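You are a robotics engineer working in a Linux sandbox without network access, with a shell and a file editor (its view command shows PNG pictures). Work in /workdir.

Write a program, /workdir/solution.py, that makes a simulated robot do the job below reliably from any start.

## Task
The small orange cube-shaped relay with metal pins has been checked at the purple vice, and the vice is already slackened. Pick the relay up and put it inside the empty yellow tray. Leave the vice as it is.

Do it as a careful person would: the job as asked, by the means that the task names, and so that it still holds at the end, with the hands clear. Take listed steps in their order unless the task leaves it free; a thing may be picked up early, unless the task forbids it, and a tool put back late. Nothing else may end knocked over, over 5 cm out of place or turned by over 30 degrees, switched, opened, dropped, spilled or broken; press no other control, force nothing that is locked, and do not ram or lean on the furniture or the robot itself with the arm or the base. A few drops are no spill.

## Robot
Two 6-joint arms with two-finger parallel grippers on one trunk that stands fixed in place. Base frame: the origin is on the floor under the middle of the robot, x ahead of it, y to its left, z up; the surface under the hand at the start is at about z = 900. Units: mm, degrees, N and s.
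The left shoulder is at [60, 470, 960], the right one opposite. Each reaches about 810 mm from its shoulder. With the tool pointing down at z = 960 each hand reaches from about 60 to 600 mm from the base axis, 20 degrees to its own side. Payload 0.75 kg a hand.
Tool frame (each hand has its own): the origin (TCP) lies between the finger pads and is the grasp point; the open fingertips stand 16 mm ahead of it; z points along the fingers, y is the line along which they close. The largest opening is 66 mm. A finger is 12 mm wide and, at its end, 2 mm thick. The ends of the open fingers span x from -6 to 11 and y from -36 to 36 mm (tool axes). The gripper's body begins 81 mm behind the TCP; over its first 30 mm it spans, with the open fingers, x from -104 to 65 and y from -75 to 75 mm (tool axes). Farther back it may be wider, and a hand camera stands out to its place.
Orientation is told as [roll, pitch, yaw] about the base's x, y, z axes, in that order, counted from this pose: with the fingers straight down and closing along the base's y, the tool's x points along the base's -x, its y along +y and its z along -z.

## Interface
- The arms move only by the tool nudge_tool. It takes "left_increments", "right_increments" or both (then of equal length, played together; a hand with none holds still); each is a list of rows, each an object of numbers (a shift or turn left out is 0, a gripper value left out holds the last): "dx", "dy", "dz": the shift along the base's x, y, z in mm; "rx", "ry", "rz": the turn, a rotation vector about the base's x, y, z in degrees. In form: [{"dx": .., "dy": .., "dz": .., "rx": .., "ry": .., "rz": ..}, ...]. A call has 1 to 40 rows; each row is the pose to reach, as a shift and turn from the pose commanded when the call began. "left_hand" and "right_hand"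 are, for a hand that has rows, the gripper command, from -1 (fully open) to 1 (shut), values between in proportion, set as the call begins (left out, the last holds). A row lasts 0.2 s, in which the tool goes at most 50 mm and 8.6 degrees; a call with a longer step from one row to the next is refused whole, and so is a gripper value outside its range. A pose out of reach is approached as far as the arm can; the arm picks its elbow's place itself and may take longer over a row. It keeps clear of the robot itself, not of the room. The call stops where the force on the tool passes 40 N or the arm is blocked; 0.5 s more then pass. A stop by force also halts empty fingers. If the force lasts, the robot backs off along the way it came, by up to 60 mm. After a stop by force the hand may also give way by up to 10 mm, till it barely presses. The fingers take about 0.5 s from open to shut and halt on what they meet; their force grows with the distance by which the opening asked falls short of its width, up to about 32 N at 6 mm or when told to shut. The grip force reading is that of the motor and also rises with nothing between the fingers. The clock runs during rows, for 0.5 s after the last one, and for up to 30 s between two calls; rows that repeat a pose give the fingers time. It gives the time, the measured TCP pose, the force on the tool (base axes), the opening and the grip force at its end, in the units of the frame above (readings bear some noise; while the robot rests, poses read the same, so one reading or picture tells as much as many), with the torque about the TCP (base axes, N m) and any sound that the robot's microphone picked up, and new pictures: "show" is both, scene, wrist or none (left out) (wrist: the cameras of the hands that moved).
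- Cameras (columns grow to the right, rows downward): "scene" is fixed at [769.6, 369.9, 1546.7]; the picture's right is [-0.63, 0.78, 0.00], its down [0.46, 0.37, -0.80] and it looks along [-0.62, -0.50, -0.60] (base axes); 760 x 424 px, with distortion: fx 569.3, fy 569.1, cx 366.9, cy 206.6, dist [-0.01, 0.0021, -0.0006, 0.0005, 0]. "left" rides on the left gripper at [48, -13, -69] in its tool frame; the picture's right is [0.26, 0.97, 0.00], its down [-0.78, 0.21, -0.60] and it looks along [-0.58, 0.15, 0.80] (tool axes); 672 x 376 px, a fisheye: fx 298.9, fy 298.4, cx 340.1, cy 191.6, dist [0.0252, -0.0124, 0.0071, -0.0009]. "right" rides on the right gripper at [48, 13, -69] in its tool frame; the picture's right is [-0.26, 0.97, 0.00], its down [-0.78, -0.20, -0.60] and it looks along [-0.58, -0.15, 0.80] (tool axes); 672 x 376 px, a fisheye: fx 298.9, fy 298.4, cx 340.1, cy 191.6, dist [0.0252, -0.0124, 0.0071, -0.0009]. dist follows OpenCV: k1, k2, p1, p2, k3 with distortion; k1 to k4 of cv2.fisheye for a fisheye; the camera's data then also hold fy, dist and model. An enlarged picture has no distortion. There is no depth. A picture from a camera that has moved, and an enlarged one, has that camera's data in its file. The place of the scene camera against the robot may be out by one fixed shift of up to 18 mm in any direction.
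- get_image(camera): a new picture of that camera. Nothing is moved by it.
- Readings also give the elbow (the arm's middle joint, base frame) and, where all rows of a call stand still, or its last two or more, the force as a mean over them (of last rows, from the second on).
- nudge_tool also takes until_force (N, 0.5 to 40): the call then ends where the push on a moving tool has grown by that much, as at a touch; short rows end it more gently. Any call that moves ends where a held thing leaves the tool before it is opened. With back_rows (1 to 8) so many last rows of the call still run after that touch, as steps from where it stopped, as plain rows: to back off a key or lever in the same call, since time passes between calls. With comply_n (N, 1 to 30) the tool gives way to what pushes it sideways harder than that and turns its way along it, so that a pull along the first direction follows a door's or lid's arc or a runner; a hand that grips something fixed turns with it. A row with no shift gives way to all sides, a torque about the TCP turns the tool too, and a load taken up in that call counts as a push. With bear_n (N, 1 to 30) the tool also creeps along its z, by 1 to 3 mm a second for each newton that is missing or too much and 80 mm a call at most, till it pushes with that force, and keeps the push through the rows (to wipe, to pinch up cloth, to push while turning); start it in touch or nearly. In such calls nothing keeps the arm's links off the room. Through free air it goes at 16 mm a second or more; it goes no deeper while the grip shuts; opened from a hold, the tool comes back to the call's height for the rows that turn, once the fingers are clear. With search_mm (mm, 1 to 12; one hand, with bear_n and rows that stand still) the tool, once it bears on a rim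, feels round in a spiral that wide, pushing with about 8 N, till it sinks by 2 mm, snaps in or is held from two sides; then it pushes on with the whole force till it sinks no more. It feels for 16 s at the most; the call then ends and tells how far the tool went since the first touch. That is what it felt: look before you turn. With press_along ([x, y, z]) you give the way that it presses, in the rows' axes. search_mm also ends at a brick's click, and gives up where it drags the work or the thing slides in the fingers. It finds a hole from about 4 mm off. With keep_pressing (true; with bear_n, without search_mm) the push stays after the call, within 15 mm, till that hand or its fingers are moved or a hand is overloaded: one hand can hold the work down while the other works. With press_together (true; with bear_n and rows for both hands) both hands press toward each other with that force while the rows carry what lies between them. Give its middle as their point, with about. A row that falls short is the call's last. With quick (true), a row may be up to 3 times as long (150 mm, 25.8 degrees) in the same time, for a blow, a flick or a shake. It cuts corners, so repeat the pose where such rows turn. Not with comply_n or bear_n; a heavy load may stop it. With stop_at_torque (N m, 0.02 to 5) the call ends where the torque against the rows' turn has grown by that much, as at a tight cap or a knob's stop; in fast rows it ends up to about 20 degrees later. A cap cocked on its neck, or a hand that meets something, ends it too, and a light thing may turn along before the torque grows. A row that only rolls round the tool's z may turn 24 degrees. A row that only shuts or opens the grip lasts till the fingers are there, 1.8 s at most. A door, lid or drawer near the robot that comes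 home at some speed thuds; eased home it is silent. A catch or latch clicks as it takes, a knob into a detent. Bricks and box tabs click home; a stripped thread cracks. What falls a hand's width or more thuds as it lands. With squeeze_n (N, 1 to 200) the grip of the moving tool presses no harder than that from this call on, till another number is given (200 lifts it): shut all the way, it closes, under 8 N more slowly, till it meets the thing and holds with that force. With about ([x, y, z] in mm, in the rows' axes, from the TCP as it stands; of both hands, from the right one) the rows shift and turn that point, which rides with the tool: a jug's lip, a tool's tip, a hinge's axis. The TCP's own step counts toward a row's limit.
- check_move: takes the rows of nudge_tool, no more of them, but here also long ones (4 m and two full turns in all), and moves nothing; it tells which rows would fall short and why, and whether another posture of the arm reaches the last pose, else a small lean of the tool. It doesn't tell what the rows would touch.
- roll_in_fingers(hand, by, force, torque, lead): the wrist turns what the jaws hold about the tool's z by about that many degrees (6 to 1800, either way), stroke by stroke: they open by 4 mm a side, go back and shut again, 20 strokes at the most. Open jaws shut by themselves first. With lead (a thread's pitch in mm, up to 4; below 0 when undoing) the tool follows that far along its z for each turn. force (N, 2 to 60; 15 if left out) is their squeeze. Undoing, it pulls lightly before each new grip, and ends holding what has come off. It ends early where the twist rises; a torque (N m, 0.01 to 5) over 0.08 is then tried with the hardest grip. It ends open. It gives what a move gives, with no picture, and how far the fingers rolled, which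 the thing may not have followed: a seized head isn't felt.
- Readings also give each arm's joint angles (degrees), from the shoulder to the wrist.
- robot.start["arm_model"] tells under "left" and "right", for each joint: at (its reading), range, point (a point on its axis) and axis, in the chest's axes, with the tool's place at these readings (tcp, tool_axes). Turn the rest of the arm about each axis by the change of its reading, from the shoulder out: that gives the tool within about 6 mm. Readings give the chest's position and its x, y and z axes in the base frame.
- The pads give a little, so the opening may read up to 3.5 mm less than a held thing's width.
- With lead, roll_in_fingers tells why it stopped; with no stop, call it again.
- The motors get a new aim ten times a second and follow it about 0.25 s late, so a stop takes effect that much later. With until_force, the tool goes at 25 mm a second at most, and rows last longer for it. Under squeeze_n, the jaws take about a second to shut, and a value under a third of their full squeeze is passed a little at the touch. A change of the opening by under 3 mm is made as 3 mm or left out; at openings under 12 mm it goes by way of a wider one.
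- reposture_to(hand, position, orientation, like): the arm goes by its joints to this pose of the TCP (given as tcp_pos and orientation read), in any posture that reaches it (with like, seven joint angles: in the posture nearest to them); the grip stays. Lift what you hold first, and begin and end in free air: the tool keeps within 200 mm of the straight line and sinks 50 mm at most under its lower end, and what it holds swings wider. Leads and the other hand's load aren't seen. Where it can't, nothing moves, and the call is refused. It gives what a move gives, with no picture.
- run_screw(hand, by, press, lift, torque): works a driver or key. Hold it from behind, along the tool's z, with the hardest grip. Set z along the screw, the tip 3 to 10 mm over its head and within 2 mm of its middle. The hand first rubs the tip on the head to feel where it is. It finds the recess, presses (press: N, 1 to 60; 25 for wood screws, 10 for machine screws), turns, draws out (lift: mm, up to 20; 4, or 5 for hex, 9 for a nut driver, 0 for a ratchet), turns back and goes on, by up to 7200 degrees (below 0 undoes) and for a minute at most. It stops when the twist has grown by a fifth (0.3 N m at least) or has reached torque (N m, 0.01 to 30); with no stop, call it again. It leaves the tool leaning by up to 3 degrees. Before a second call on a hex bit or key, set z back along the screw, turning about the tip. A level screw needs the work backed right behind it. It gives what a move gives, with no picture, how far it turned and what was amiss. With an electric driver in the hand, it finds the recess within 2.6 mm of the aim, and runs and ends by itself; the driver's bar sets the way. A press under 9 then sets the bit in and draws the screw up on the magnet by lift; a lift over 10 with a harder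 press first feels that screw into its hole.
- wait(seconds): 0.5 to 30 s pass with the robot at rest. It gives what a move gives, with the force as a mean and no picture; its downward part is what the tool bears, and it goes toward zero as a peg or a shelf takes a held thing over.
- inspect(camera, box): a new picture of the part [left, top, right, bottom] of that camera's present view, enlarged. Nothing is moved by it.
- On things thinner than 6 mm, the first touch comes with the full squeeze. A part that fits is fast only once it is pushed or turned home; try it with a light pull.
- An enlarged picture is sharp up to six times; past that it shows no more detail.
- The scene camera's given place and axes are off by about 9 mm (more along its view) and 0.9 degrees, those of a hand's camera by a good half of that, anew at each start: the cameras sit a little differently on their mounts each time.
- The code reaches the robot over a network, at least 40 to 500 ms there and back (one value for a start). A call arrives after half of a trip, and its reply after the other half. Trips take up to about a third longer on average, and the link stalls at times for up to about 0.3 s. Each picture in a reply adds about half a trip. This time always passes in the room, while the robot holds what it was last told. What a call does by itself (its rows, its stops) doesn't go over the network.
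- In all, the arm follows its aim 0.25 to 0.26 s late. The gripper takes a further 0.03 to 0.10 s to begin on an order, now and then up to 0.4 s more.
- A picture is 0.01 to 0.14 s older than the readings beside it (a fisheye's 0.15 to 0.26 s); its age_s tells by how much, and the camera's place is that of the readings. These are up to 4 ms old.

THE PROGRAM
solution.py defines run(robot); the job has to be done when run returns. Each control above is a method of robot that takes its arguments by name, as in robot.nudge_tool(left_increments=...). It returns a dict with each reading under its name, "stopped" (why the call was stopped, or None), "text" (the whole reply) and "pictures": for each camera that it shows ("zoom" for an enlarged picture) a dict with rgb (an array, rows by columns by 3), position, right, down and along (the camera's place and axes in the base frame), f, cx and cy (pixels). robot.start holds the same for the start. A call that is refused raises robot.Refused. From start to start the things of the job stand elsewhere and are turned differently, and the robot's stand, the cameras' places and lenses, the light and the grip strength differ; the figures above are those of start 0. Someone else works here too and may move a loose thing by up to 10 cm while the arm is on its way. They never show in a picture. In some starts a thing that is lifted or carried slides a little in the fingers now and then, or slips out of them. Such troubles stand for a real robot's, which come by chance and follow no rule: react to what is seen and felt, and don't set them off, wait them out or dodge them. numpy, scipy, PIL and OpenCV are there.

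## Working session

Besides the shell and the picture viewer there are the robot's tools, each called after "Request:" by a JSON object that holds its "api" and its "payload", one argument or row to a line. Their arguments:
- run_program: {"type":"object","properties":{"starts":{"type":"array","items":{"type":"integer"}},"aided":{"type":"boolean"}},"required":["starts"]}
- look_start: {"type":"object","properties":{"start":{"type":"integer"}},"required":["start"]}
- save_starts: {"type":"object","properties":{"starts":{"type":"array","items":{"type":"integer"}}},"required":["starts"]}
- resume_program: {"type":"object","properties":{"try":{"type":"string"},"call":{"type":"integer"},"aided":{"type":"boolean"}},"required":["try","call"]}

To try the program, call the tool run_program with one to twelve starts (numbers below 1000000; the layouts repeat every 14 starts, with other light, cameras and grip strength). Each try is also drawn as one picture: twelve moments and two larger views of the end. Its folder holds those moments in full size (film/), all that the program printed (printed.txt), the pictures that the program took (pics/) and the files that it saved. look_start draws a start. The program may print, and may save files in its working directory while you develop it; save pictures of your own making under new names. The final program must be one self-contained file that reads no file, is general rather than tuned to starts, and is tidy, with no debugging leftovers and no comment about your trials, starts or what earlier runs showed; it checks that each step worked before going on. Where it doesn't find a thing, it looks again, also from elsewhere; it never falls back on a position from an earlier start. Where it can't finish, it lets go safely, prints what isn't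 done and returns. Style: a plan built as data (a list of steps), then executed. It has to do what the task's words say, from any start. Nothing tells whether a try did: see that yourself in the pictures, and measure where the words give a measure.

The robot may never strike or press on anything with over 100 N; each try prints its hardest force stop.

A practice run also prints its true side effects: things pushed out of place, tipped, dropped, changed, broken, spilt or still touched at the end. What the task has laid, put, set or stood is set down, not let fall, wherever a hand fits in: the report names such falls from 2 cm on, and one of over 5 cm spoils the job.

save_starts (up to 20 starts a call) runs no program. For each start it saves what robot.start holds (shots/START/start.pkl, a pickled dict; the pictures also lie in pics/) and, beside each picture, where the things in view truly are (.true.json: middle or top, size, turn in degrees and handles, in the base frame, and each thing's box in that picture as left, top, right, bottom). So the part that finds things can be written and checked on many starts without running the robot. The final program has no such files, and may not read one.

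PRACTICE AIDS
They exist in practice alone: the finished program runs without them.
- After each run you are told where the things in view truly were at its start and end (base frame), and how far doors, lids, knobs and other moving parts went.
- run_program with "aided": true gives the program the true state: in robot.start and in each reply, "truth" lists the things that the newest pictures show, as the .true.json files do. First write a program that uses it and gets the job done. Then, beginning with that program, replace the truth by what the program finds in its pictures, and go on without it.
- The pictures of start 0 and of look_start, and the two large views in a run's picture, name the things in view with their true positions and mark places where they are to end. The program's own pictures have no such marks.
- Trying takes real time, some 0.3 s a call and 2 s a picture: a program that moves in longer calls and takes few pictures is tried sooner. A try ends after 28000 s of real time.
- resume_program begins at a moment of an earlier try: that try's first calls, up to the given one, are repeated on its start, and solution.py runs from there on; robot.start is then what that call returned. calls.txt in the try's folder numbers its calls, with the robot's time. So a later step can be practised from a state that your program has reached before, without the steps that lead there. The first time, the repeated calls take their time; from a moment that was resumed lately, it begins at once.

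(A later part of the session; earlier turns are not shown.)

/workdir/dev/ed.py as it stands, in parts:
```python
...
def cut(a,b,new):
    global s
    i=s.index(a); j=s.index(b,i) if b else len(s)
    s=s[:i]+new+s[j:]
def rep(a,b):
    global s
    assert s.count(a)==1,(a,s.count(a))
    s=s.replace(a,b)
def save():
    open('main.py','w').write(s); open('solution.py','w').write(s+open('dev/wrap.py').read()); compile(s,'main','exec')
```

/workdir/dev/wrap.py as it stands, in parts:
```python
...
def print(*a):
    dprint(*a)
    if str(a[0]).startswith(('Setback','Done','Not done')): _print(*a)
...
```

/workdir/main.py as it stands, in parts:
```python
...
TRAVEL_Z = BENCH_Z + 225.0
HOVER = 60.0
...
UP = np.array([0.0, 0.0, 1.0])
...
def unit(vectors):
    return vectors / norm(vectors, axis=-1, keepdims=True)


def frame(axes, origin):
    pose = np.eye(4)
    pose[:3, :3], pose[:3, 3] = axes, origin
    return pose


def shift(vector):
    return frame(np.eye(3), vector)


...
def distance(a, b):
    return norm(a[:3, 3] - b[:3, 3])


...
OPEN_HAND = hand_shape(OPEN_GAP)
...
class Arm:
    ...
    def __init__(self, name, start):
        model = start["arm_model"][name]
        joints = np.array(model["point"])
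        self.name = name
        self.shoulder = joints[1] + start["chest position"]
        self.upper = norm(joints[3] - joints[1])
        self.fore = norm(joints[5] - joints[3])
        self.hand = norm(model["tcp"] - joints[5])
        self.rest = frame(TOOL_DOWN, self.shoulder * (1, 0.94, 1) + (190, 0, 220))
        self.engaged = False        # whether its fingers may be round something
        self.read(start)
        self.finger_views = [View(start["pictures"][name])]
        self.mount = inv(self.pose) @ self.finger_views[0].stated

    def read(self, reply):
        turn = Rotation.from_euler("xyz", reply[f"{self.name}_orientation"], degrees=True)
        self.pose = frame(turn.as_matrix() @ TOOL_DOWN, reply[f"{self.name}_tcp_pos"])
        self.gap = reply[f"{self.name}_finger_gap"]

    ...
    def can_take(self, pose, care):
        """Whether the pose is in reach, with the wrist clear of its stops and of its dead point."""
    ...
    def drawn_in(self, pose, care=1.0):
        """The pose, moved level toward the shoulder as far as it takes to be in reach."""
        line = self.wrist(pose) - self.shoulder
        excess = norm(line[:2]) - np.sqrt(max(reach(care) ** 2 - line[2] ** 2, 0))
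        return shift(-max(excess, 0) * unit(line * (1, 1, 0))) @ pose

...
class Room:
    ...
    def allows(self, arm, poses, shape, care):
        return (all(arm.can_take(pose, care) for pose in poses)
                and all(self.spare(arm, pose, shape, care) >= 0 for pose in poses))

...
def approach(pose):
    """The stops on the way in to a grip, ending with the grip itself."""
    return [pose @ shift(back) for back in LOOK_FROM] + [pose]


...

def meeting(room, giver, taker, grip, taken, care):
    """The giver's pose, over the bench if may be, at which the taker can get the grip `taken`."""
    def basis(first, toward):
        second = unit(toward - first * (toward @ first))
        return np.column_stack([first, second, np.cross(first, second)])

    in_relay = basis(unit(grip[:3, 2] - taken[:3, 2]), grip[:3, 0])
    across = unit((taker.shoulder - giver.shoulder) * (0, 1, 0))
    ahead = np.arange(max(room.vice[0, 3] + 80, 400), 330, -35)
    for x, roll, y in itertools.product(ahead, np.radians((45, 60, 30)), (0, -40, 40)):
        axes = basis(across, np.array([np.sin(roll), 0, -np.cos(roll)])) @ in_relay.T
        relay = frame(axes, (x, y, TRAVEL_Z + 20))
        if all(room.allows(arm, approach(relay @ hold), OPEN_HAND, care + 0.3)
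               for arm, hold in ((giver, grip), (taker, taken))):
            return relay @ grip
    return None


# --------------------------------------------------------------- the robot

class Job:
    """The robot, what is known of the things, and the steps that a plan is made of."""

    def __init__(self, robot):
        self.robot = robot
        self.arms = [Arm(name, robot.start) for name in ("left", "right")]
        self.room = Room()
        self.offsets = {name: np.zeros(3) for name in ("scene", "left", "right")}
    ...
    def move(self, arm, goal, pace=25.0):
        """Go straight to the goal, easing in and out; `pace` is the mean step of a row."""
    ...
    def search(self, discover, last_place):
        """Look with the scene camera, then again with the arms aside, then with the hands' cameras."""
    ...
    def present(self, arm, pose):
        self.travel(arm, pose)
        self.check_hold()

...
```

```bash
cd /workdir && sed -n 700,1100p main.py; cat dev/ed.py; cat dev/wrap.py
```

```text
            if reply["stopped"]:
                return reply["stopped"]
            origin = batch[-1]
        return None

    def take_in(self, reply):
        for arm in self.arms:
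            arm.read(reply)
        if self.holder:
            self.relay = self.holder.pose @ inv(self.grip)
            self.last_places["relay"] = self.relay[:3, 3]
            if self.holder.gap < EMPTY_GAP:
                self.holder = self.relay = None
                raise Setback("the relay slipped out of the fingers")

    def move(self, arm, goal, pace=25.0):
        """Go straight to the goal, easing in and out; `pace` is the mean step of a row."""
        way = [arm.pose] + arm.between(arm.pose, goal, np.linspace(0, 1, 7)[1:])
        widest = max(max(distance(a, b) / pace, norm(rotation_vector(b[:3, :3] @ a[:3, :3].T)) / 4.5)
                     for a, b in zip(way, way[1:]))
        shares = np.linspace(0, 1, 3 + int(6 * widest))[1:]
        stopped = self.play(arm, arm.between(arm.pose, goal, [*(shares ** 2 * (3 - 2 * shares)), 1]))
        if stopped:
            raise Setback(f"the {arm.name} arm was stopped: {stopped}")
        if distance(arm.pose, goal) > 30:
            raise Setback(f"the {arm.name} arm fell short")

    def travel(self, arm, goal):
        shape = laden_hand(self.grip) if arm is self.holder else OPEN_HAND
        stops = self.room.route(arm, arm.pose, goal, shape)
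        if stops is None:
            raise Setback(f"the {arm.name} arm has no clear way")
        for stop in stops[:-1]:
            if min(distance(stop, arm.pose), distance(stop, goal)) > 15:
                self.move(arm, stop)
        self.move(arm, goal)

    def set_gap(self, arm, gap):
        self.play(arm, [arm.pose] * 4, **{f"{arm.name}_hand": float(1 - 2 * gap / OPEN_GAP)})

    # Looking.

    def picture(self, camera):
        picture = self.robot.get_image(camera=camera)["pictures"][camera]
        if camera == "scene":
            return View(picture)
        arm = self.arms[camera == "right"]
        if arm.gap > OPEN_GAP - 1 and len(arm.finger_views) < 3:
            arm.finger_views.append(View(picture))
            self.offsets[camera] = camera_offset(arm.finger_views, arm.mount)
        view = self.view_of(camera, picture)
        for side in (-1, 1):
            view.block(placed(arm.pose, np.add(FINGER_HULL, (0, arm.gap / 2, 0)) * (1, side, 1)))
        if arm is self.holder:
            view.block(placed(arm.pose @ inv(self.grip), relay_shape(self.pins)))
        return view

    def view_of(self, camera, picture):
        view = View(picture, self.offsets[camera])
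        for arm in self.arms:
            if arm.name == camera:
                arm.pose = view.stated @ inv(arm.mount)
        return view

    def enlarged(self, camera, view, outline):
        low, high = outline.min(axis=0), outline.max(axis=0)
        size = np.array(view.rgb.shape[1::-1])
        half = max(0.8 * (high - low).max(), size[0] / 12 if view.fisheye else size[1] / 12)
        box = np.clip([(low + high) / 2 - half, (low + high) / 2 + half], 0, size)
        reply = self.robot.inspect(camera=camera, box=[int(edge) for edge in box.ravel()])
        return self.view_of(camera, reply["pictures"]["zoom"])

    def sight_relay(self, camera, view, expected=None):
        """The relay's pose as this camera sees it, and the enlarged picture; else (None, None).

        With an expected pose, only a relay near it and turned alike is accepted.
        """
        def plausible(point, doubt):
            if expected is not None:
                return norm(point - expected[:3, 3]) < 80 + doubt
            near = self.room.vice is None or norm(point - self.room.vice[:3, 3]) < 800 + doubt
            return near and -40 - doubt < point[2] - BENCH_Z < VICE_TOP + 70 + doubt

        found = [(rough_place(view, outline), outline) for outline in patches(orange(view.rgb), 2, 7)]
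        found = [(place, outline) for place, outline in found if plausible(place, 0.4 * norm(place - view.eye))]
        if "relay" in self.last_places:
            found.sort(key=lambda pair: norm(pair[0] - self.last_places["relay"]))
        for _, outline in found[:4]:
            zoom = self.enlarged(camera, view, outline)
            relay = fit_relay(zoom, expected)
            if relay is not None and plausible(relay[:3, 3], 0):
                self.last_places["relay"] = relay[:3, 3]
                return relay, zoom
        return None, None

    def discover_relay(self, camera, view):
        relay, zoom = self.sight_relay(camera, view)
        if relay is None:
            self.relay = None
            return False
        self.relay, self.pins = settled(relay, zoom.eye), pin_face(zoom, relay)
        return True

    def discover_tray(self, _, view):
        self.room.tray = fit_tray(view, self.room.tray)
        if self.room.tray is None:
            return False
        self.last_places["tray"] = self.room.tray[:3, 3]
        return True

    def look_over(self, arm, spot):
        """Bring the hand to where its camera sees the spot, if there is such a place."""
        pose = lookout(self.room, arm, np.append(spot[:2], BENCH_Z + TRAY_HALF[2]))
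        if pose is not None:
            self.park(self.other(arm))
            self.travel(arm, pose)
        return pose is not None

    def search(self, discover, last_place):
        """Look with the scene camera, then again with the arms aside, then with the hands' cameras."""
        if discover("scene", self.picture("scene")):
            return True
        for arm in self.arms:
            if arm is not self.holder:
                self.park(arm)
        if discover("scene", self.picture("scene")):
            return True
        spots = [np.array([x, y]) for y in range(-600, 751, 150) for x in (330, 520)]
        if last_place is not None:
            spots = sorted([last_place[:2]] + spots, key=lambda spot: norm(spot - last_place[:2]))
        for spot in spots:
            arm = min(self.arms, key=lambda arm: norm(spot - arm.shoulder[:2]))
            if self.look_over(arm, spot) and discover(arm.name, self.picture(arm.name)):
                return True
        return False

    def survey(self):
        """Make sure that the places of the relay, the vice and the tray are known."""
        lost = self.relay is None
        if lost and not self.search(self.discover_relay, self.last_places.get("relay")):
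            raise Impasse("the relay is nowhere to be seen")
        if self.room.vice is None:
            self.room.vice = vice_under(self.relay)
        if (lost or self.room.tray is None) and not self.search(
                self.discover_tray, self.last_places.get("tray", self.relay[:3, 3])):
            raise Impasse("the tray is nowhere to be seen")

    def follow_relay(self, arm):
        """Renew the relay's pose from this hand's camera."""
        view = self.picture(arm.name)
        relay, zoom = self.sight_relay(arm.name, view, self.relay)
        if relay is None and self.holder:
            raise Setback(f"the {arm.name} camera cannot make out the relay")
        if relay is None:
            self.discover_relay(arm.name, view)
            raise Setback("the relay is not where it was")
        self.relay = relay
        if self.holder:
            return
        if self.pins is None:
            self.pins = pin_face(zoom, relay)
        if not self.seen_close and distance(relay, self.room.vice) < 75:
            self.room.vice = vice_under(relay)
        self.seen_close = True

    def check_hold(self):
        """Renew how the relay sits in the fingers; gives the picture."""
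        view = self.picture(self.holder.name)
        relay, _ = self.sight_relay(self.holder.name, view, self.holder.pose @ inv(self.grip))
        if relay is not None and abs(placed(inv(self.holder.pose), relay[:3, 3])[1]) < 5:
            self.relay, self.grip = relay, inv(relay) @ self.holder.pose
        return view

    def best_landing(self, arm, spots):
        poses = (landing(self.room, arm, self.grip, self.pins, spots, care) for care in CARE_LEVELS)
        return next((pose for pose in poses if pose is not None), None)

    def tray_landing(self, arm):
        pose = self.best_landing(arm, tray_spots(self.room.tray))
        if pose is None:
            raise Setback(f"the tray is out of the {arm.name} arm's reach")
        return pose

    # Steps.

    def park(self, arm):
        if distance(arm.pose, arm.rest) > 80:
            self.travel(arm, arm.rest)

    def close_in(self, arm, grip):
        """Bring the open fingers round the relay, correcting by sight at each stop."""
        if arm.gap < OPEN_GAP - 1:
            self.set_gap(arm, OPEN_GAP)
        self.travel(arm, approach(self.relay @ grip)[0])
        self.follow_relay(arm)
        if not can_pick(self.room, arm, self.relay, grip, care=0.15):
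            raise Setback("there is no room for this grip")
        arm.engaged = True
        for stop, allowed in ((1, (4, 4, 12)), (2, (3, 3, 3))):
            for attempt in range(6):
                if self.pins is not None and abs(self.pins @ grip[:3, 1]) > 0.5:
                    raise Setback("the pins are in the fingers' way")
                self.move(arm, approach(self.relay @ grip)[stop], pace=12)
                self.follow_relay(arm)
                error = inv(approach(self.relay @ grip)[stop]) @ arm.pose
                miss = placed(error, PAD) - PAD
                if norm(miss) > 25:
                    raise Setback("the relay has moved")
                if (abs(miss) < np.add(allowed, 0.5 * attempt)).all() \
                        and norm(rotation_vector(error[:3, :3])) < 5 + attempt:
                    break
            else:
                raise Setback("the hand did not settle at the relay")

    def take_hold(self, arm):
        grip = inv(self.relay) @ arm.pose
        self.laid_down = False
        self.set_gap(arm, 0)
        if not BODY_GAP[0] < arm.gap < BODY_GAP[1]:
            if arm.gap >= BODY_GAP[1] and self.pins is None:
                self.pins = FACES[np.argmax(FACES @ grip[:3, 1])]
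            raise Setback(f"the fingers shut to {arm.gap:.0f} mm, which is no grip on the relay's body")
        self.holder, self.grip = arm, grip

    def lift(self, arm):
        self.move(arm, arm.drawn_in(shift(UP * (LIFT + 15)) @ arm.pose, care=0), pace=8)
        arm.engaged = False
        self.check_hold()

    def present(self, arm, pose):
        self.travel(arm, pose)
        self.check_hold()

    def give_way(self, arm):
        """Open the fingers and draw them back along their own line."""
        self.set_gap(arm, OPEN_GAP)
        self.move(arm, arm.drawn_in(arm.pose @ shift((0, 0, -80))), pace=15)
        arm.engaged = False

    def look_at_tray(self, arm):
        if self.look_over(arm, self.room.tray[:3, 3]) and not self.discover_tray(arm.name, self.check_hold()):
            raise Setback("the tray is not where it was")

    def hover(self, arm):
        """Bring the relay over the tray, following the tray if it is seen elsewhere."""
        for _ in range(4):
            tray = self.room.tray
            self.travel(arm, shift(UP * HOVER) @ self.tray_landing(arm))
            if not self.discover_tray(arm.name, self.check_hold()):
                raise Setback("the tray is not under the hand")
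            if distance(tray, self.room.tray) < 20:
                return
        raise Setback("the tray does not keep its place")

    def lower(self, arm, pose):
        """Go down to about this pose, till the relay bears lightly on what is under it."""
        if norm((arm.pose - pose)[:2, 3]) > 12:
            self.move(arm, shift(UP * HOVER) @ pose, pace=12)
        self.move(arm, shift(UP * 20) @ pose, pace=10)
        for _ in range(4):
            before = arm.pose
            self.play(arm, [arm.pose] * 11, bear_n=3, press_along=[0, 0, -1])
            if distance(before, arm.pose) < 2:
                return
        raise Setback("the relay found nothing to rest on")

    def set_down(self, arm):
        pose = self.tray_landing(arm)
        self.lower(arm, pose)
        if abs(arm.pose[2, 3] - pose[2, 3]) > 16 or not self.room.in_tray(self.relay[:3, 3]):
            raise Setback("the relay has not come down on the tray's floor")

    def release(self, arm):
        self.holder, self.laid_down, arm.engaged = None, True, True
        self.set_gap(arm, RELEASE_GAP)
        if arm.gap < BODY_GAP[1] + 5:
            raise Setback("the fingers did not open")
        self.move(arm, arm.drawn_in(shift(UP * (HOVER + 20)) @ arm.pose), pace=10)
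        arm.engaged = False

    def confirm(self, arm):
        self.look_over(arm, self.room.tray[:3, 3])
        view = self.picture(arm.name)
        if not (self.discover_relay(arm.name, view) and self.discover_tray(arm.name, view)
                and self.room.in_tray(self.relay[:3, 3])):
            raise Setback("the relay is not seen in the tray")

    def disengage(self):
        """Take empty fingers away from whatever they may be round."""
        for arm in self.arms:
            if arm.engaged and arm is not self.holder:
                self.give_way(arm)

    def put_aside(self):
        """Set a held relay down on the bench, near where the tray was."""
        if not self.holder:
            return
        arm, near = self.holder, self.last_places["tray"]
        spots = sorted((near + (x, y, -TRAY_HALF[2]) for x in range(-90, 91, 45) for y in range(-360, 361, 45)),
                       key=lambda spot: norm(spot - near))
        spots = np.array([spot for spot in spots if spot[0] > self.room.vice[0, 3] + 40])
        pose = self.best_landing(arm, spots)
        if pose is None:
            raise Setback("there is no place to set the relay down")
        self.travel(arm, shift(UP * HOVER) @ pose)
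        self.lower(arm, pose)
        self.release(arm)


# ---------------------------------------------------------------- the plan

Step = namedtuple("Step", "title action arguments")


def delivery(job, arm, grip, care, pass_on):
    """Steps that bring the relay, held by `grip`, into the tray; None if there are none."""
    room, spots = job.room, tray_spots(job.room.tray)

    def placing(arm):
        return [Step("look at the tray", job.look_at_tray, (arm,)),
                Step("bring the relay over the tray", job.hover, (arm,)),
                Step("set the relay down", job.set_down, (arm,)),
                Step("let go", job.release, (arm,)),
                Step("see that the relay lies in the tray", job.confirm, (arm,))]

    if not pass_on:
        return None if landing(room, arm, grip, job.pins, spots, care) is None else placing(arm)
    taker = job.other(arm)
    for taken in grips_from_other_hand(grip, job.pins):
        if landing(room, taker, taken, job.pins, spots, care) is None:
            continue
        pose = meeting(room, arm, taker, grip, taken, care)
        if pose is not None:
            return [Step("hold the relay out to the other hand", job.present, (arm, pose)),
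                    Step("close in with the other hand", job.close_in, (taker, taken)),
                    Step("take the relay over", job.take_hold, (taker,)),
                    Step("let go with the first hand", job.give_way, (arm,)),
                    Step("clear the first hand away", job.park, (arm,))] + placing(taker)
    return None


def clearing(job):
    return [Step(f"clear the {arm.name} hand away", job.park, (arm,)) for arm in job.arms]


def make_plan(job):
    """The steps from the present state to the end: with one hand if it can do it all, else with two."""
    in_tray = not job.holder and job.room.in_tray(job.relay[:3, 3])
    if in_tray and job.laid_down:
        return clearing(job)
    for care, pass_on in itertools.product(CARE_LEVELS, (False, True)):
        if job.holder:
            starts = [(job.holder, job.grip)]
        else:
            leans = (35, 40, 45, 50, 55, 60, 30) if pass_on else (30, 35, 20, 10, 0, 40, 50)
            arms = sorted(job.arms, key=lambda arm: norm(job.relay[:3, 3] - arm.shoulder))
            starts = ((arm, grip) for arm in arms
                      for grip in grips_from_above(job.room, arm, job.relay, job.pins, leans, care))
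        for arm, grip in starts:
            rest = delivery(job, arm, grip, care, pass_on)
            if rest is None:
                continue
            picking = [Step("close in on the relay", job.close_in, (arm, grip)),
                       Step("grip the relay", job.take_hold, (arm,)),
                       Step("lift the relay", job.lift, (arm,))]
            aside = [Step("move the free hand aside", job.park, (job.other(arm),))]
            return aside + ([] if job.holder else picking) + rest + clearing(job)
    if in_tray:
        return clearing(job)
    raise Impasse("the arms cannot reach both the relay and the tray")


def retreat_plan(job):
    return [Step("take the empty fingers away", job.disengage, ()),
            Step("set the relay down safely", job.put_aside, ())] + clearing(job)


def execute(plan):
    for step in plan:
        print(step.title)
        step.action(*step.arguments)


def run(robot):
    job = Job(robot)
    reason = "there were too many setbacks"
    for _ in range(MAX_PLANS):
        try:
            job.disengage()
            job.survey()
            execute(make_plan(job))
            print("Done: the relay lies in the yellow tray.")
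            return
        except (Setback, robot.Refused) as setback:
            print(f"Setback: {setback}")
        except Impasse as impasse:
            reason = impasse
            break
    for step in retreat_plan(job):
        try:
            execute([step])
s=open('main.py').read()
def cut(a,b,new):
    global s
    i=s.index(a); j=s.index(b,i) if b else len(s)
    s=s[:i]+new+s[j:]
def rep(a,b):
    global s
    assert s.count(a)==1,(a,s.count(a))
    s=s.replace(a,b)
def save():
    open('main.py','w').write(s); open('solution.py','w').write(s+open('dev/wrap.py').read()); compile(s,'main','exec')


# ---- development wrapper
import pickle as _pk, time as _tm
_run = run
_F = open('dev.txt','w')
_print = print
def dprint(*a): _print(*a, file=_F, flush=True)
def print(*a):
    dprint(*a)
    if str(a[0]).startswith(('Setback','Done','Not done')): _print(*a)
_LOG = []
class _Spy:
    def __init__(self, robot): self._r = robot; self.start = robot.start; self.Refused = robot.Refused
    def __getattr__(self, name):
        fn = getattr(self._r, name)
        def call(**kw):
            r = fn(**kw)
            _LOG.append((name, kw, r))
            if name == 'nudge_tool':
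                h = 'left' if 'left_increments' in kw else 'right'
                ex = {k: v for k, v in kw.items() if 'incr' not in k}
                dprint(f"    t={r['time']} {h[0]} n={len(kw[h+'_increments'])} {r[h+'_tcp_pos']} {r[h+'_orientation']} F={np.round(r[h+'_force']).astype(int).tolist()} gap={r['left_finger_gap']},{r['right_finger_gap']} {ex or ''} {r['stopped'] or ''} {[ (k,v) for k,v in r.items() if 'sound' in k or 'hear' in k] or ''}")
            return r
        return call
_fits = []
_fb = fit_box
def fit_box(*a):
    f = _fb(*a); _fits.append(f); return f
def _desc(T):
    if T is None: return None
    return f"{T[:3,3].round(1).tolist()} rot {rotation_vector(T[:3,:3]).round(1).tolist()}"
def _wrapfit(fn, label):
    def g(view, *a, **k):
        _fits.clear(); T = fn(view, *a, **k)
        b = max(_fits, key=lambda f: f[0]) if _fits else None
        dprint(f"      {label}[{len(_LOG)}]", _desc(T), b and f"score {b[0]:.2f}")
        _LOG.append((label, (a, k, dict(view.__dict__, rgb=None), b), T))
        return T
    return g
fit_relay = _wrapfit(fit_relay, 'relay'); fit_tray = _wrapfit(fit_tray, 'tray')
_co = camera_offset
def camera_offset(*a):
    o = _co(*a); dprint('      offset', o); return o
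_th = Job.take_hold
def _take_hold(self, arm, *a):
    _th(self, arm, *a); dprint('      pad in relay', placed(self.grip, PAD).round(1), 'pins', self.pins)
Job.take_hold = _take_hold
_ch = Job.check_hold
def _check_hold(self, *a):
    v = _ch(self, *a); dprint('      pad in relay', placed(self.grip, PAD).round(1), 'z', self.grip[:3,2].round(2)); return v
Job.check_hold = _check_hold
def run(robot):
    try: _run(_Spy(robot))
    finally: _pk.dump(_LOG, open('log.pkl', 'wb'))
```

```bash
cd /workdir && tail -8 main.py; ls runs | tail -40; cat runs/009_start32/dev.txt | cut -c1-200 | head -150
```

```text
            reason = impasse
            break
    for step in retreat_plan(job):
        try:
            execute([step])
        except (Setback, robot.Refused) as setback:
            print(f"Setback: {setback}")
    print(f"Not done: the relay has not been seen safely in the yellow tray, since {reason}.")
002_start0
003_start0
006_start12
006_start2
007_start12
007_start14
007_start17
007_start19
008_start20
008_start21
008_start22
008_start23
008_start24
008_start25
008_start27
008_start29
008_start30
008_start32
009_start32
009_start33
009_start34
009_start35
009_start36
009_start37
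009_start38
009_start39
009_start40
009_start41
009_start42
009_start43
      relay[2] [495.2, 34.9, 1090.6] rot [-1.5, 0.8, 1.3] score 0.66
      tray[4] [586.8, -256.9, 918.0] rot [-0.0, 0.0, 25.0] score 0.67
move the free hand aside
    t=6.0 r n=12 [252.4, -441.8, 1182.0] [0.4, 0.4, 0.0] F=[10, 3, 8] gap=66.0,66.0   
close in on the relay
    t=10.7 l n=20 [373.0, 34.7, 1119.5] [1.6, -44.7, 0.2] F=[-9, 22, -11] gap=66.0,66.0   
      offset [-5.25  5.25 -2.5 ]
      relay[9] [488.6, 13.2, 1086.7] rot [3.5, -7.3, -2.7] score 0.69
    t=15.6 l n=9 [442.9, 12.5, 1115.6] [6.0, -51.9, -7.4] F=[-13, 23, -9] gap=66.0,66.0   
      offset [-5.25  5.25 -3.  ]
      relay[13] [486.2, 15.7, 1081.8] rot [5.0, -8.0, -3.7] score 0.67
    t=18.9 l n=3 [445.1, 12.3, 1100.8] [9.4, -52.0, -10.9] F=[10, -23, 10] gap=66.0,66.0   
      relay[17] [485.1, 13.7, 1080.9] rot [5.1, -8.1, -4.5] score 0.69
    t=21.3 l n=3 [441.7, 12.2, 1105.9] [9.6, -52.4, -11.5] F=[13, -29, 9] gap=66.0,66.0   
      relay[21] [485.9, 14.0, 1081.7] rot [4.7, -8.6, -4.9] score 0.69
    t=24.6 l n=6 [475.5, 19.1, 1105.4] [6.6, -53.8, -10.1] F=[-15, 24, -10] gap=66.0,66.0   
      relay[25] [483.3, 15.6, 1077.3] rot [4.0, -7.9, -2.7] score 0.63
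    t=27.4 l n=4 [479.4, 14.7, 1084.0] [6.3, -52.7, -8.0] F=[-12, 23, -9] gap=66.0,66.0   
      relay[29] [481.2, 13.9, 1076.8] rot [5.2, -8.6, -2.0] score 0.63
grip the relay
    t=30.6 l n=4 [480.1, 14.8, 1084.7] [6.2, -52.8, -7.4] F=[-5, 9, 0] gap=26.9,66.0 {'left_hand': 1.0}  
      pad in relay [ 3.2  1.  -0.7] pins [-1. -0. -0.]
lift the relay
    t=32.9 l n=8 [480.9, 13.7, 1123.8] [6.4, -53.0, -7.7] F=[-16, 29, -14] gap=26.9,66.0   
      relay[34] [485.2, 15.4, 1116.6] rot [5.1, -7.8, -0.7] score 0.62
      pad in relay [ 0.7 -1.1  0.2] z [ 0.71 -0.04 -0.7 ]
hold the relay out to the other hand
    t=39.3 l n=23 [513.4, 47.8, 1147.3] [63.6, -54.4, -140.0] F=[-18, 8, -7] gap=26.9,66.0   
      relay[38] [517.2, 41.3, 1143.0] rot [8.3, -45.5, -82.3] score 0.59
      pad in relay [ 1.4 -0.9  0.1] z [ 0.72 -0.05 -0.69]
close in with the other hand
    t=45.3 r n=20 [464.3, -65.0, 1147.7] [71.3, -38.2, -5.4] F=[-13, -10, -3] gap=26.9,66.0   
      offset [-5.5 -5.5 -3. ]
      relay[42] [532.3, 65.3, 1170.4] rot [5.5, -47.6, -79.1] score 0.55
Setback: there is no room for this grip
move the free hand aside
    t=52.5 r n=20 [251.3, -441.6, 1181.6] [0.5, 0.7, 0.4] F=[0, 0, -10] gap=26.9,66.0   
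hold the relay out to the other hand
    t=54.2 l n=5 [565.2, 8.1, 1148.7] [65.5, -54.0, -141.8] F=[-26, 16, -10] gap=26.9,66.0   
      relay[47] [569.0, 1.5, 1145.0] rot [8.3, -46.6, -82.4] score 0.62
      pad in relay [ 1.4 -0.8  0.2] z [ 0.72 -0.05 -0.7 ]
close in with the other hand
    t=60.2 r n=20 [511.2, -104.0, 1152.3] [70.9, -39.1, -5.8] F=[-16, -9, -5] gap=26.9,66.0   
      offset [-5.5 -5.5 -3. ]
      relay[51] [580.5, 26.8, 1171.4] rot [4.7, -48.6, -80.4] score 0.52
Setback: there is no room for this grip
move the free hand aside
    t=67.0 r n=20 [254.9, -441.0, 1181.7] [0.9, 0.5, 0.6] F=[3, 3, -5] gap=26.9,66.0   
hold the relay out to the other hand
    t=68.2 l n=3 [564.3, 6.2, 1148.6] [64.8, -53.9, -141.7] F=[-25, 15, -8] gap=26.9,66.0   
      relay[56] [568.0, -0.5, 1144.5] rot [8.2, -45.9, -83.0] score 0.66
      pad in relay [ 1.3 -0.8  0.2] z [ 0.72 -0.05 -0.69]
close in with the other hand
    t=74.2 r n=20 [509.7, -105.9, 1152.2] [72.0, -38.5, -7.0] F=[-12, -7, -3] gap=26.9,66.0   
      relay[60] [579.2, 24.1, 1170.6] rot [4.7, -48.0, -81.1] score 0.53
Setback: there is no room for this grip
move the free hand aside
    t=80.1 r n=20 [253.0, -440.9, 1183.7] [0.5, 0.6, 0.7] F=[3, 2, -2] gap=26.9,66.0   
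hold the relay out to the other hand
    t=81.3 l n=3 [565.4, 4.8, 1144.2] [64.7, -53.9, -141.3] F=[16, -8, 6] gap=26.9,66.0   
      relay[65] [569.1, -1.7, 1140.2] rot [8.3, -45.4, -82.7] score 0.67
      pad in relay [ 1.4 -0.8  0.2] z [ 0.72 -0.04 -0.69]
close in with the other hand
    t=87.3 r n=20 [511.9, -106.8, 1147.6] [72.3, -38.2, -6.7] F=[-8, -6, 0] gap=26.9,66.0   
      relay[69] [580.5, 22.7, 1164.0] rot [4.5, -48.2, -80.7] score 0.54
Setback: there is no room for this grip
move the free hand aside
    t=93.5 r n=20 [254.4, -441.7, 1180.7] [0.4, 1.0, 0.8] F=[4, 2, -6] gap=26.9,66.0   
hold the relay out to the other hand
    t=94.8 l n=3 [563.9, 4.3, 1142.2] [64.1, -53.9, -141.2] F=[-13, 6, -8] gap=26.9,66.0   
      relay[74] [567.3, -2.1, 1138.3] rot [8.1, -45.5, -83.2] score 0.59
      pad in relay [ 1.5 -0.7  0.1] z [ 0.72 -0.05 -0.69]
close in with the other hand
    t=100.6 r n=20 [507.5, -106.5, 1146.7] [72.2, -38.2, -7.5] F=[-11, -7, -2] gap=26.9,66.0   
      relay[78] [579.3, 23.4, 1166.9] rot [4.6, -47.6, -81.2] score 0.53
Setback: there is no room for this grip
move the free hand aside
    t=106.6 r n=20 [255.2, -440.8, 1181.5] [0.8, 0.4, 0.6] F=[6, 3, 0] gap=26.9,66.0   
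hold the relay out to the other hand
    t=107.8 l n=3 [564.7, 4.9, 1147.7] [65.1, -53.9, -141.8] F=[8, -3, 1] gap=26.9,66.0   
      relay[83] [568.3, -1.8, 1143.5] rot [7.9, -45.9, -82.9] score 0.66
      pad in relay [ 1.2 -0.8  0.2] z [ 0.72 -0.04 -0.69]
close in with the other hand
    t=113.7 r n=20 [510.4, -109.7, 1152.3] [70.5, -38.4, -6.2] F=[-17, -8, -4] gap=26.9,66.0   
      relay[87] [579.3, 23.8, 1168.6] rot [4.4, -48.5, -80.5] score 0.53
Setback: there is no room for this grip
move the free hand aside
    t=119.4 r n=20 [252.7, -440.4, 1180.5] [0.8, 0.8, 0.7] F=[3, 1, -8] gap=26.9,66.0   
hold the relay out to the other hand
    t=120.6 l n=3 [564.4, 4.9, 1147.9] [65.4, -53.8, -142.1] F=[18, -11, 5] gap=26.9,66.0   
      relay[92] [568.0, -1.6, 1143.7] rot [8.0, -46.6, -82.9] score 0.58
      pad in relay [ 1.3 -0.8  0.2] z [ 0.72 -0.05 -0.7 ]
close in with the other hand
    t=126.7 r n=20 [510.2, -107.6, 1153.6] [71.1, -39.0, -6.6] F=[-14, -7, -3] gap=26.9,66.0   
      relay[96] [579.0, 23.7, 1169.6] rot [4.4, -48.1, -80.7] score 0.54
Setback: there is no room for this grip
move the free hand aside
    t=132.3 r n=20 [253.0, -440.8, 1181.7] [0.5, 0.4, 0.6] F=[3, 1, -3] gap=26.9,66.0   
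hold the relay out to the other hand
    t=133.5 l n=3 [564.0, 5.8, 1149.3] [65.5, -53.8, -142.1] F=[18, -12, 6] gap=26.9,66.0   
      relay[101] [567.9, -0.8, 1145.3] rot [8.0, -46.0, -82.8] score 0.67
      pad in relay [ 1.4 -0.8  0.2] z [ 0.72 -0.04 -0.69]
close in with the other hand
    t=139.6 r n=20 [510.1, -106.1, 1153.2] [71.0, -38.2, -6.0] F=[-16, -10, -6] gap=26.9,66.0   
      relay[105] [579.5, 25.6, 1170.0] rot [4.2, -48.5, -80.6] score 0.53
Setback: there is no room for this grip
move the free hand aside
    t=145.4 r n=20 [253.9, -440.3, 1183.4] [1.0, 0.2, 1.0] F=[5, 2, 0] gap=26.9,66.0   
hold the relay out to the other hand
    t=146.7 l n=3 [563.8, 6.4, 1149.4] [65.3, -53.8, -141.9] F=[5, -3, -2] gap=26.9,66.0   
      relay[110] [567.6, 0.0, 1145.1] rot [8.0, -46.3, -82.8] score 0.61
      pad in relay [ 1.4 -0.8  0.2] z [ 0.72 -0.04 -0.7 ]
close in with the other hand
    t=152.5 r n=20 [508.0, -106.9, 1153.5] [71.3, -38.6, -6.5] F=[-10, -6, -2] gap=26.9,66.0   
      relay[114] [579.3, 26.2, 1171.8] rot [4.3, -48.7, -80.3] score 0.53
Setback: there is no room for this grip
move the free hand aside
    t=158.4 r n=20 [255.1, -438.6, 1179.3] [0.5, 0.9, 0.8] F=[4, 2, -6] gap=26.9,66.0   
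hold the relay out to the other hand
    t=159.7 l n=3 [561.4, 6.5, 1154.1] [65.4, -53.6, -142.5] F=[-19, 11, -9] gap=26.9,66.0   
      relay[119] [565.2, -0.2, 1150.4] rot [8.0, -46.4, -83.3] score 0.62
      pad in relay [ 1.3 -0.7  0.2] z [ 0.72 -0.04 -0.7 ]
close in with the other hand
    t=165.6 r n=20 [505.8, -107.1, 1158.5] [71.1, -38.5, -7.2] F=[-16, -9, -6] gap=26.9,66.0   
      relay[123] [576.5, 25.6, 1177.3] rot [4.5, -48.7, -81.0] score 0.53
Setback: there is no room for this grip
move the free hand aside
    t=171.7 r n=20 [255.3, -439.8, 1183.7] [0.9, 0.1, 0.8] F=[8, 2, 2] gap=26.9,66.0   
hold the relay out to the other hand
    t=172.9 l n=3 [563.7, 7.0, 1152.9] [65.7, -53.7, -142.3] F=[11, -6, 6] gap=26.9,66.0   
      relay[128] [567.2, 0.3, 1148.6] rot [7.8, -46.7, -82.9] score 0.57
      pad in relay [ 1.4 -0.7  0.1] z [ 0.71 -0.04 -0.7 ]
close in with the other hand
    t=178.8 r n=20 [506.5, -105.6, 1155.9] [70.5, -38.8, -6.0] F=[-14, -9, -4] gap=26.9,66.0   
      relay[132] [578.9, 25.9, 1172.3] rot [3.3, -48.7, -80.8] score 0.54
Setback: there is no room for this grip
move the free hand aside
    t=184.9 r n=20 [254.2, -441.3, 1180.1] [0.6, 0.7, 0.4] F=[4, 0, -5] gap=26.9,66.0   
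hold the relay out to the other hand
    t=186.2 l n=3 [563.3, 6.3, 1149.5] [64.9, -53.8, -141.5] F=[-3, 3, -2] gap=26.9,66.0   
      relay[137] [567.1, -0.3, 1145.6] rot [7.8, -45.6, -82.8] score 0.66
      pad in relay [ 1.3 -0.8  0.2] z [ 0.72 -0.04 -0.69]
close in with the other hand
    t=192.2 r n=20 [508.4, -105.3, 1155.6] [71.3, -38.3, -6.6] F=[-16, -9, -4] gap=26.9,66.0   
      relay[141] [579.2, 25.2, 1171.0] rot [3.2, -48.5, -80.9] score 0.53
Setback: there is no room for this grip
take the empty fingers away
set the relay down safely
    t=196.7 l n=12 [505.5, 120.9, 1132.3] [0.3, -45.6, -94.2] F=[-27, 11, -16] gap=26.9,66.0   
    t=199.1 l n=9 [542.3, 109.0, 986.4] [0.8, -45.1, -94.9] F=[7, -3, 6] gap=26.9,66.0   
```

```bash
cd /workdir && cat > dev/t6.py <<'E'
import glob,re,numpy as np
for f in sorted(glob.glob('runs/*/dev.txt')):
    L=open(f).read().split('\n')
    for i,l in enumerate(L):
        if l.startswith('close in with the other'):
            def pos(l): 
                m=re.search(r'relay\[\d+\] (\[.*?\]) rot (\[.*?\])',l); return (np.array(eval(m.group(1))),np.array(eval(m.group(2)))) if m else None
            b=next(p for p in (pos(x) for x in L[i::-1]) if p)
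            a=[]
            for x in L[i+1:]:
                if not x.startswith(' '): break
                if pos(x): a.append(pos(x))
            print(f.split('/')[1], b[0], 'first',(a[0][0]-b[0]).round(), 'last',(a[-1][0]-b[0]).round(), 'rot',(a[-1][1]-b[1]).round(), len(a))
            break
E
python3 dev/t6.py; cat dev/t5.py; cat dev/t2.py
```

```text
007_start12 [5.4730e+02 2.0000e-01 1.1423e+03] first [11.  2.  8.] last [12.  4.  7.] rot [-0. -1. -2.] 3
007_start14 [ 402.2   -7.  1121.2] first [ 10.  16. -13.] last [ 10.  16. -13.] rot [ 15.  -4. -15.] 1
007_start17 [ 494.9   -1.8 1142.7] first [ 5. -4.  3.] last [10. -9.  1.] rot [3. 3. 0.] 5
008_start21 [ 570.7   -2.7 1140.3] first [-2. 10.  0.] last [-2.  9. -0.] rot [-1. -3.  4.] 3
008_start22 [ 472.    -1.4 1143.1] first [-12.  -4.  -8.] last [-10.  -4.  -6.] rot [11. -6. -0.] 3
008_start25 [3.969e+02 1.100e+00 1.145e+03] first [ 6. -8. -5.] last [ 6. -8. -5.] rot [-0. -1. -1.] 1
008_start27 [ 423.8    1.9 1139.5] first [18.  3. 14.] last [19. -2. 14.] rot [-4.  4.  4.] 6
009_start32 [ 517.2   41.3 1143. ] first [15. 24. 27.] last [15. 24. 27.] rot [-3. -2.  3.] 1
009_start35 [5.6550e+02 4.0000e-01 1.1427e+03] first [-0.  8.  0.] last [-0.  6. -0.] rot [-0. -2.  3.] 3
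009_start36 [ 447.6   -1.2 1143.3] first [-6. -2. -8.] last [-5. -3. -7.] rot [10. -6. -1.] 7
009_start39 [ 421.2   -2.9 1140.4] first [ 4. -3. -6.] last [ 2. -1. -6.] rot [-1.  0. -2.] 4
009_start40 [ 575.2   -5.8 1142.3] first [12.  7.  9.] last [11.  6.  6.] rot [ 3.  0. -2.] 3
009_start41 [ 400.4    3.6 1144.1] first [13.  4. 22.] last [17.  0. 18.] rot [-4.  6.  1.] 6
import sys; sys.path.insert(0,'dev')
import t2
from t2 import *
from collections import Counter
cur=[0]; _d=t2.delivery
def d(job,arm,grip,care,p): cur[0]=care; return _d(job,arm,grip,care,p)
t2.delivery=d
def kind(job):
    try: plan=t2.make_plan(job)
    except Impasse: return 'X'
    cl=[s for s in plan if s.action==job.close_in]
    return ''.join(s.arguments[0].name[0] for s in cl)+f'{cur[0]}'
rng=np.random.default_rng(0)
for i in map(int,sys.argv[1].split(",")) if int(sys.argv[2]) else []:
    job=mkjob(i); R0=job.relay; T0=job.room.tray; out=[];t0=time.time(); bad=[]
    for k in range(int(sys.argv[2])):
        e=rng.normal(size=3)*(12,12,10); job.relay=frame(rotation(rng.normal(size=3)*3),R0[:3,3]+e); job.room.rise=e[2]; job.room.vice=vice_under(job.relay)
        f=rng.normal(size=3)*(15,15,0); job.room.tray=shift(f)@T0; job.pins=None if k%2 else np.array([-1.,0,0])
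        out.append(kind(job))
        if out[-1]=='X': bad.append((e.round().tolist(),f[:2].round().tolist()))
    print(i,dict(Counter(out)),'%.1fs'%((time.time()-t0)/len(out)),bad[:4],flush=True)
import sys,time,json,pickle
exec(open('main.py').read())
def load(i): return pickle.load(open(f'shots/{i}/start.pkl','rb'))
def truth(i,c,name):
    for t in json.load(open(f'shots/{i}/pics/000_{c}.true.json'))['things']:
        if t['name']==name: return t
class R: pass
def lean(g,relay): return round(angle(relay[:3,:3]@g[:3,2],-UP))
def mkjob(i):
    r=R(); r.start=load(i); job=Job(r)
    c=np.array(truth(i,'scene','relay')['centre'])+[4,0,0]; t=truth(i,'scene','yellow parts tray')
    job.relay=shift(c); job.eye=c+(0,0,100); job.room.vice=shift(c); job.room.tray=frame(rotation([0,0,t['yaw']+90]),t['centre']); job.pins=np.array([-1.,0,0])
    return job
def kind(job):
    try: plan=make_plan(job)
    except Impasse: return 'X',None
    cl=[s for s in plan if s.action==job.close_in]
    return ''.join(s.arguments[0].name[0] for s in cl)+('' if job.room.care==1 else '*') or '-',cl
if __name__=='__main__':
  for i in range(14):
    job=mkjob(i); t0=time.time(); k,cl=kind(job); out=[i,k,'%.1fs'%(time.time()-t0),'| moved:']
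    job.holder,job.grip=cl[-1].arguments; job.relay=job.holder.pose@inv(job.grip); T=job.room.tray
    for a in range(0,360,45):
        job.room.tray=shift(rotation([0,0,a])@[100,0,0])@T
        out.append(kind(job)[0])
    print(*out,flush=True)
```

```bash
cd /workdir && for r in 009_start38 009_start42 009_start35 009_start33; do echo == $r; sed -n '/^set the relay down/,/^see that\|^Setback/p' runs/$r/dev.txt | cut -c1-170; done
```

```text
== 009_start38
set the relay down
    t=57.8 l n=7 [412.7, -117.5, 977.5] [-0.4, -36.9, -57.7] F=[-4, 6, -2] gap=26.9,65.9   
    t=59.9 l n=6 [414.5, -116.3, 939.4] [-0.3, -36.6, -57.8] F=[11, -19, 3] gap=26.9,65.9   
    t=63.0 l n=11 [415.0, -117.1, 929.0] [-0.2, -37.9, -57.9] F=[11, -18, 8] gap=26.9,65.9 {'bear_n': 3, 'press_along': [0, 0, -1]}  
    t=66.1 l n=11 [415.3, -117.2, 929.0] [-0.2, -38.6, -58.0] F=[10, -19, 9] gap=26.9,65.9 {'bear_n': 3, 'press_along': [0, 0, -1]}  
let go
    t=68.4 l n=4 [415.5, -117.0, 928.8] [0.0, -38.6, -58.1] F=[-8, 13, -4] gap=45.8,65.9 {'left_hand': -0.39393939393939403}  
    t=71.5 l n=11 [412.0, -108.7, 974.2] [0.0, -35.7, -57.8] F=[1, -1, -8] gap=45.8,65.9   
Setback: the left arm fell short
== 009_start42
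set the relay down
    t=36.7 l n=6 [401.1, -36.3, 954.4] [0.0, -30.8, -56.1] F=[3, -3, 7] gap=26.8,66.0   
    t=39.6 l n=11 [401.7, -38.5, 934.2] [0.0, -31.6, -56.1] F=[5, -7, 10] gap=26.8,66.0 {'bear_n': 3, 'press_along': [0, 0, -1]}  
    t=42.5 l n=11 [401.7, -38.7, 934.1] [0.0, -31.7, -56.2] F=[3, -3, 9] gap=26.8,66.0 {'bear_n': 3, 'press_along': [0, 0, -1]}  
let go
    t=45.1 l n=4 [401.7, -38.7, 934.4] [-0.1, -31.7, -56.1] F=[-2, 1, 0] gap=45.9,66.0 {'left_hand': -0.39393939393939403}  
    t=48.0 l n=11 [401.5, -36.4, 981.7] [0.0, -28.6, -55.9] F=[-1, 3, -8] gap=45.9,66.0   
Setback: the left arm fell short
== 009_start35
set the relay down
    t=70.5 r n=8 [549.0, -115.8, 956.9] [0.0, -18.0, 36.9] F=[3, 2, 5] gap=65.9,24.8   
    t=73.3 r n=11 [549.8, -114.8, 935.6] [0.0, -18.7, 36.9] F=[-1, -1, 6] gap=65.9,24.8 {'bear_n': 3, 'press_along': [0, 0, -1]}  
    t=76.1 r n=11 [550.3, -114.3, 935.5] [0.0, -19.1, 37.0] F=[15, 9, 16] gap=65.9,24.8 {'bear_n': 3, 'press_along': [0, 0, -1]}  
let go
    t=77.7 r n=4 [548.9, -114.7, 927.9] [0.1, -18.2, 36.9] F=[-5, -4, 1] gap=65.9,45.8 {'right_hand': -0.39393939393939403}  
    t=80.4 r n=11 [545.9, -116.4, 1004.5] [0.1, -17.7, 37.0] F=[-22, -17, -9] gap=65.9,45.8   
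see that the relay lies in the tray
== 009_start33
set the relay down
    t=43.3 l n=4 [466.8, 331.4, 974.1] [0.3, -28.5, -19.2] F=[14, -6, 1] gap=26.9,66.0   
    t=45.1 l n=5 [468.2, 333.8, 960.3] [-0.2, -31.3, -18.1] F=[3, -3, 6] gap=26.9,66.0   
    t=48.1 l n=11 [468.5, 334.4, 946.6] [-0.3, -31.7, -17.9] F=[1, 0, 6] gap=26.9,66.0 {'bear_n': 3, 'press_along': [0, 0, -1]}  
    t=51.2 l n=11 [468.4, 334.4, 935.4] [-0.3, -31.7, -17.9] F=[2, 0, 7] gap=26.9,66.0 {'bear_n': 3, 'press_along': [0, 0, -1]}  
    t=54.4 l n=11 [469.3, 334.3, 933.2] [-0.3, -32.3, -17.9] F=[2, -2, 9] gap=26.9,66.0 {'bear_n': 3, 'press_along': [0, 0, -1]}  
    t=57.4 l n=11 [469.4, 334.3, 933.2] [-0.4, -32.3, -17.8] F=[2, 0, 8] gap=26.9,66.0 {'bear_n': 3, 'press_along': [0, 0, -1]}  
let go
    t=59.2 l n=4 [468.2, 334.8, 931.4] [-0.4, -32.1, -17.8] F=[1, -1, 6] gap=45.8,66.0 {'left_hand': -0.39393939393939403}  
    t=62.2 l n=11 [468.6, 334.7, 992.6] [-0.4, -29.7, -17.7] F=[2, 0, -9] gap=45.8,66.0   
see that the relay lies in the tray
```

```bash
cd /workdir && python3 - <<'E'
exec(open('dev/ed.py').read())
cut('def meeting(', '# --------------------------------------------------------------- the robot', '''def meeting(room, giver, taker, grip, taken, care):
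    """The giver's pose, over the bench if may be, at which the taker can get the grip `taken`.

    The two arms do not quite agree on places, so the taker keeps some reach in hand.
    """
    def basis(first, toward):
        second = unit(toward - first * (toward @ first))
        return np.column_stack([first, second, np.cross(first, second)])

    in_relay = basis(unit(grip[:3, 2] - taken[:3, 2]), grip[:3, 0])
    across = unit((taker.shoulder - giver.shoulder) * (0, 1, 0))
    ahead = np.arange(max(room.vice[0, 3] + 80, 400), 330, -35)
    for x, roll, y in itertools.product(ahead, np.radians((45, 60, 30)), (0, -40, 40)):
        axes = basis(across, np.array([np.sin(roll), 0, -np.cos(roll)])) @ in_relay.T
        relay = frame(axes, (x, y, TRAVEL_Z + 20))
        if any(distance(relay @ grip, tried) < 20 for tried in giver.meetings):
            continue
        shown = shift(giver.skew) @ relay
        farther = shift(20 * care * unit(relay[:3, 3] - taker.shoulder)) @ shown
        if taker.can_take(farther @ taken, care) and all(
                room.allows(arm, approach(pose), OPEN_HAND, care + 0.3)
                for arm, pose in ((giver, relay @ grip), (taker, relay @ taken), (taker, shown @ taken))):
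            return relay @ grip
    return None


''')
rep('''        self.engaged = False        # whether its fingers may be round something
''','''        self.engaged = False        # whether its fingers may be round something
        self.meetings = []          # poses at which it has held the relay out to the other hand
        self.skew = np.zeros(3)     # how far off its own reading the other hand saw the relay there
''')
rep('''        self.relay = relay
        if self.holder:
            return
''','''        self.relay = relay
        if self.holder:
            self.holder.skew = relay[:3, 3] - (self.holder.pose @ inv(self.grip))[:3, 3]
            return
''')
rep('''    def present(self, arm, pose):
''','''    def present(self, arm, pose):
        arm.meetings.append(pose)
''')
rep('''    def move(self, arm, goal, pace=25.0):''','''    def move(self, arm, goal, pace=25.0, slack=30.0):''')
rep('''        if distance(arm.pose, goal) > 30:''','''        if distance(arm.pose, goal) > slack:''')
rep('''        self.holder, self.laid_down, arm.engaged = None, True, True
''','''        self.holder = self.relay = None
        self.laid_down = arm.engaged = True
''')
rep('''        self.move(arm, arm.drawn_in(shift(UP * (HOVER + 20)) @ arm.pose), pace=10)
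''','''        self.move(arm, arm.drawn_in(shift(UP * (HOVER + 40)) @ arm.pose), pace=10, slack=HOVER)
''')
save()
E
python3 dev/t5.py 3,4,7,8,11,12,13 12
```

```text
3 {'lr1.0': 12} 0.4s []
4 {'lr1.0': 12} 0.0s []
7 {'lr1.0': 12} 0.1s []
8 {'lr1.0': 12} 0.5s []
11 {'lr1.0': 12} 0.1s []
12 {'lr1.0': 12} 0.1s []
13 {'lr1.0': 12} 0.1s []
```

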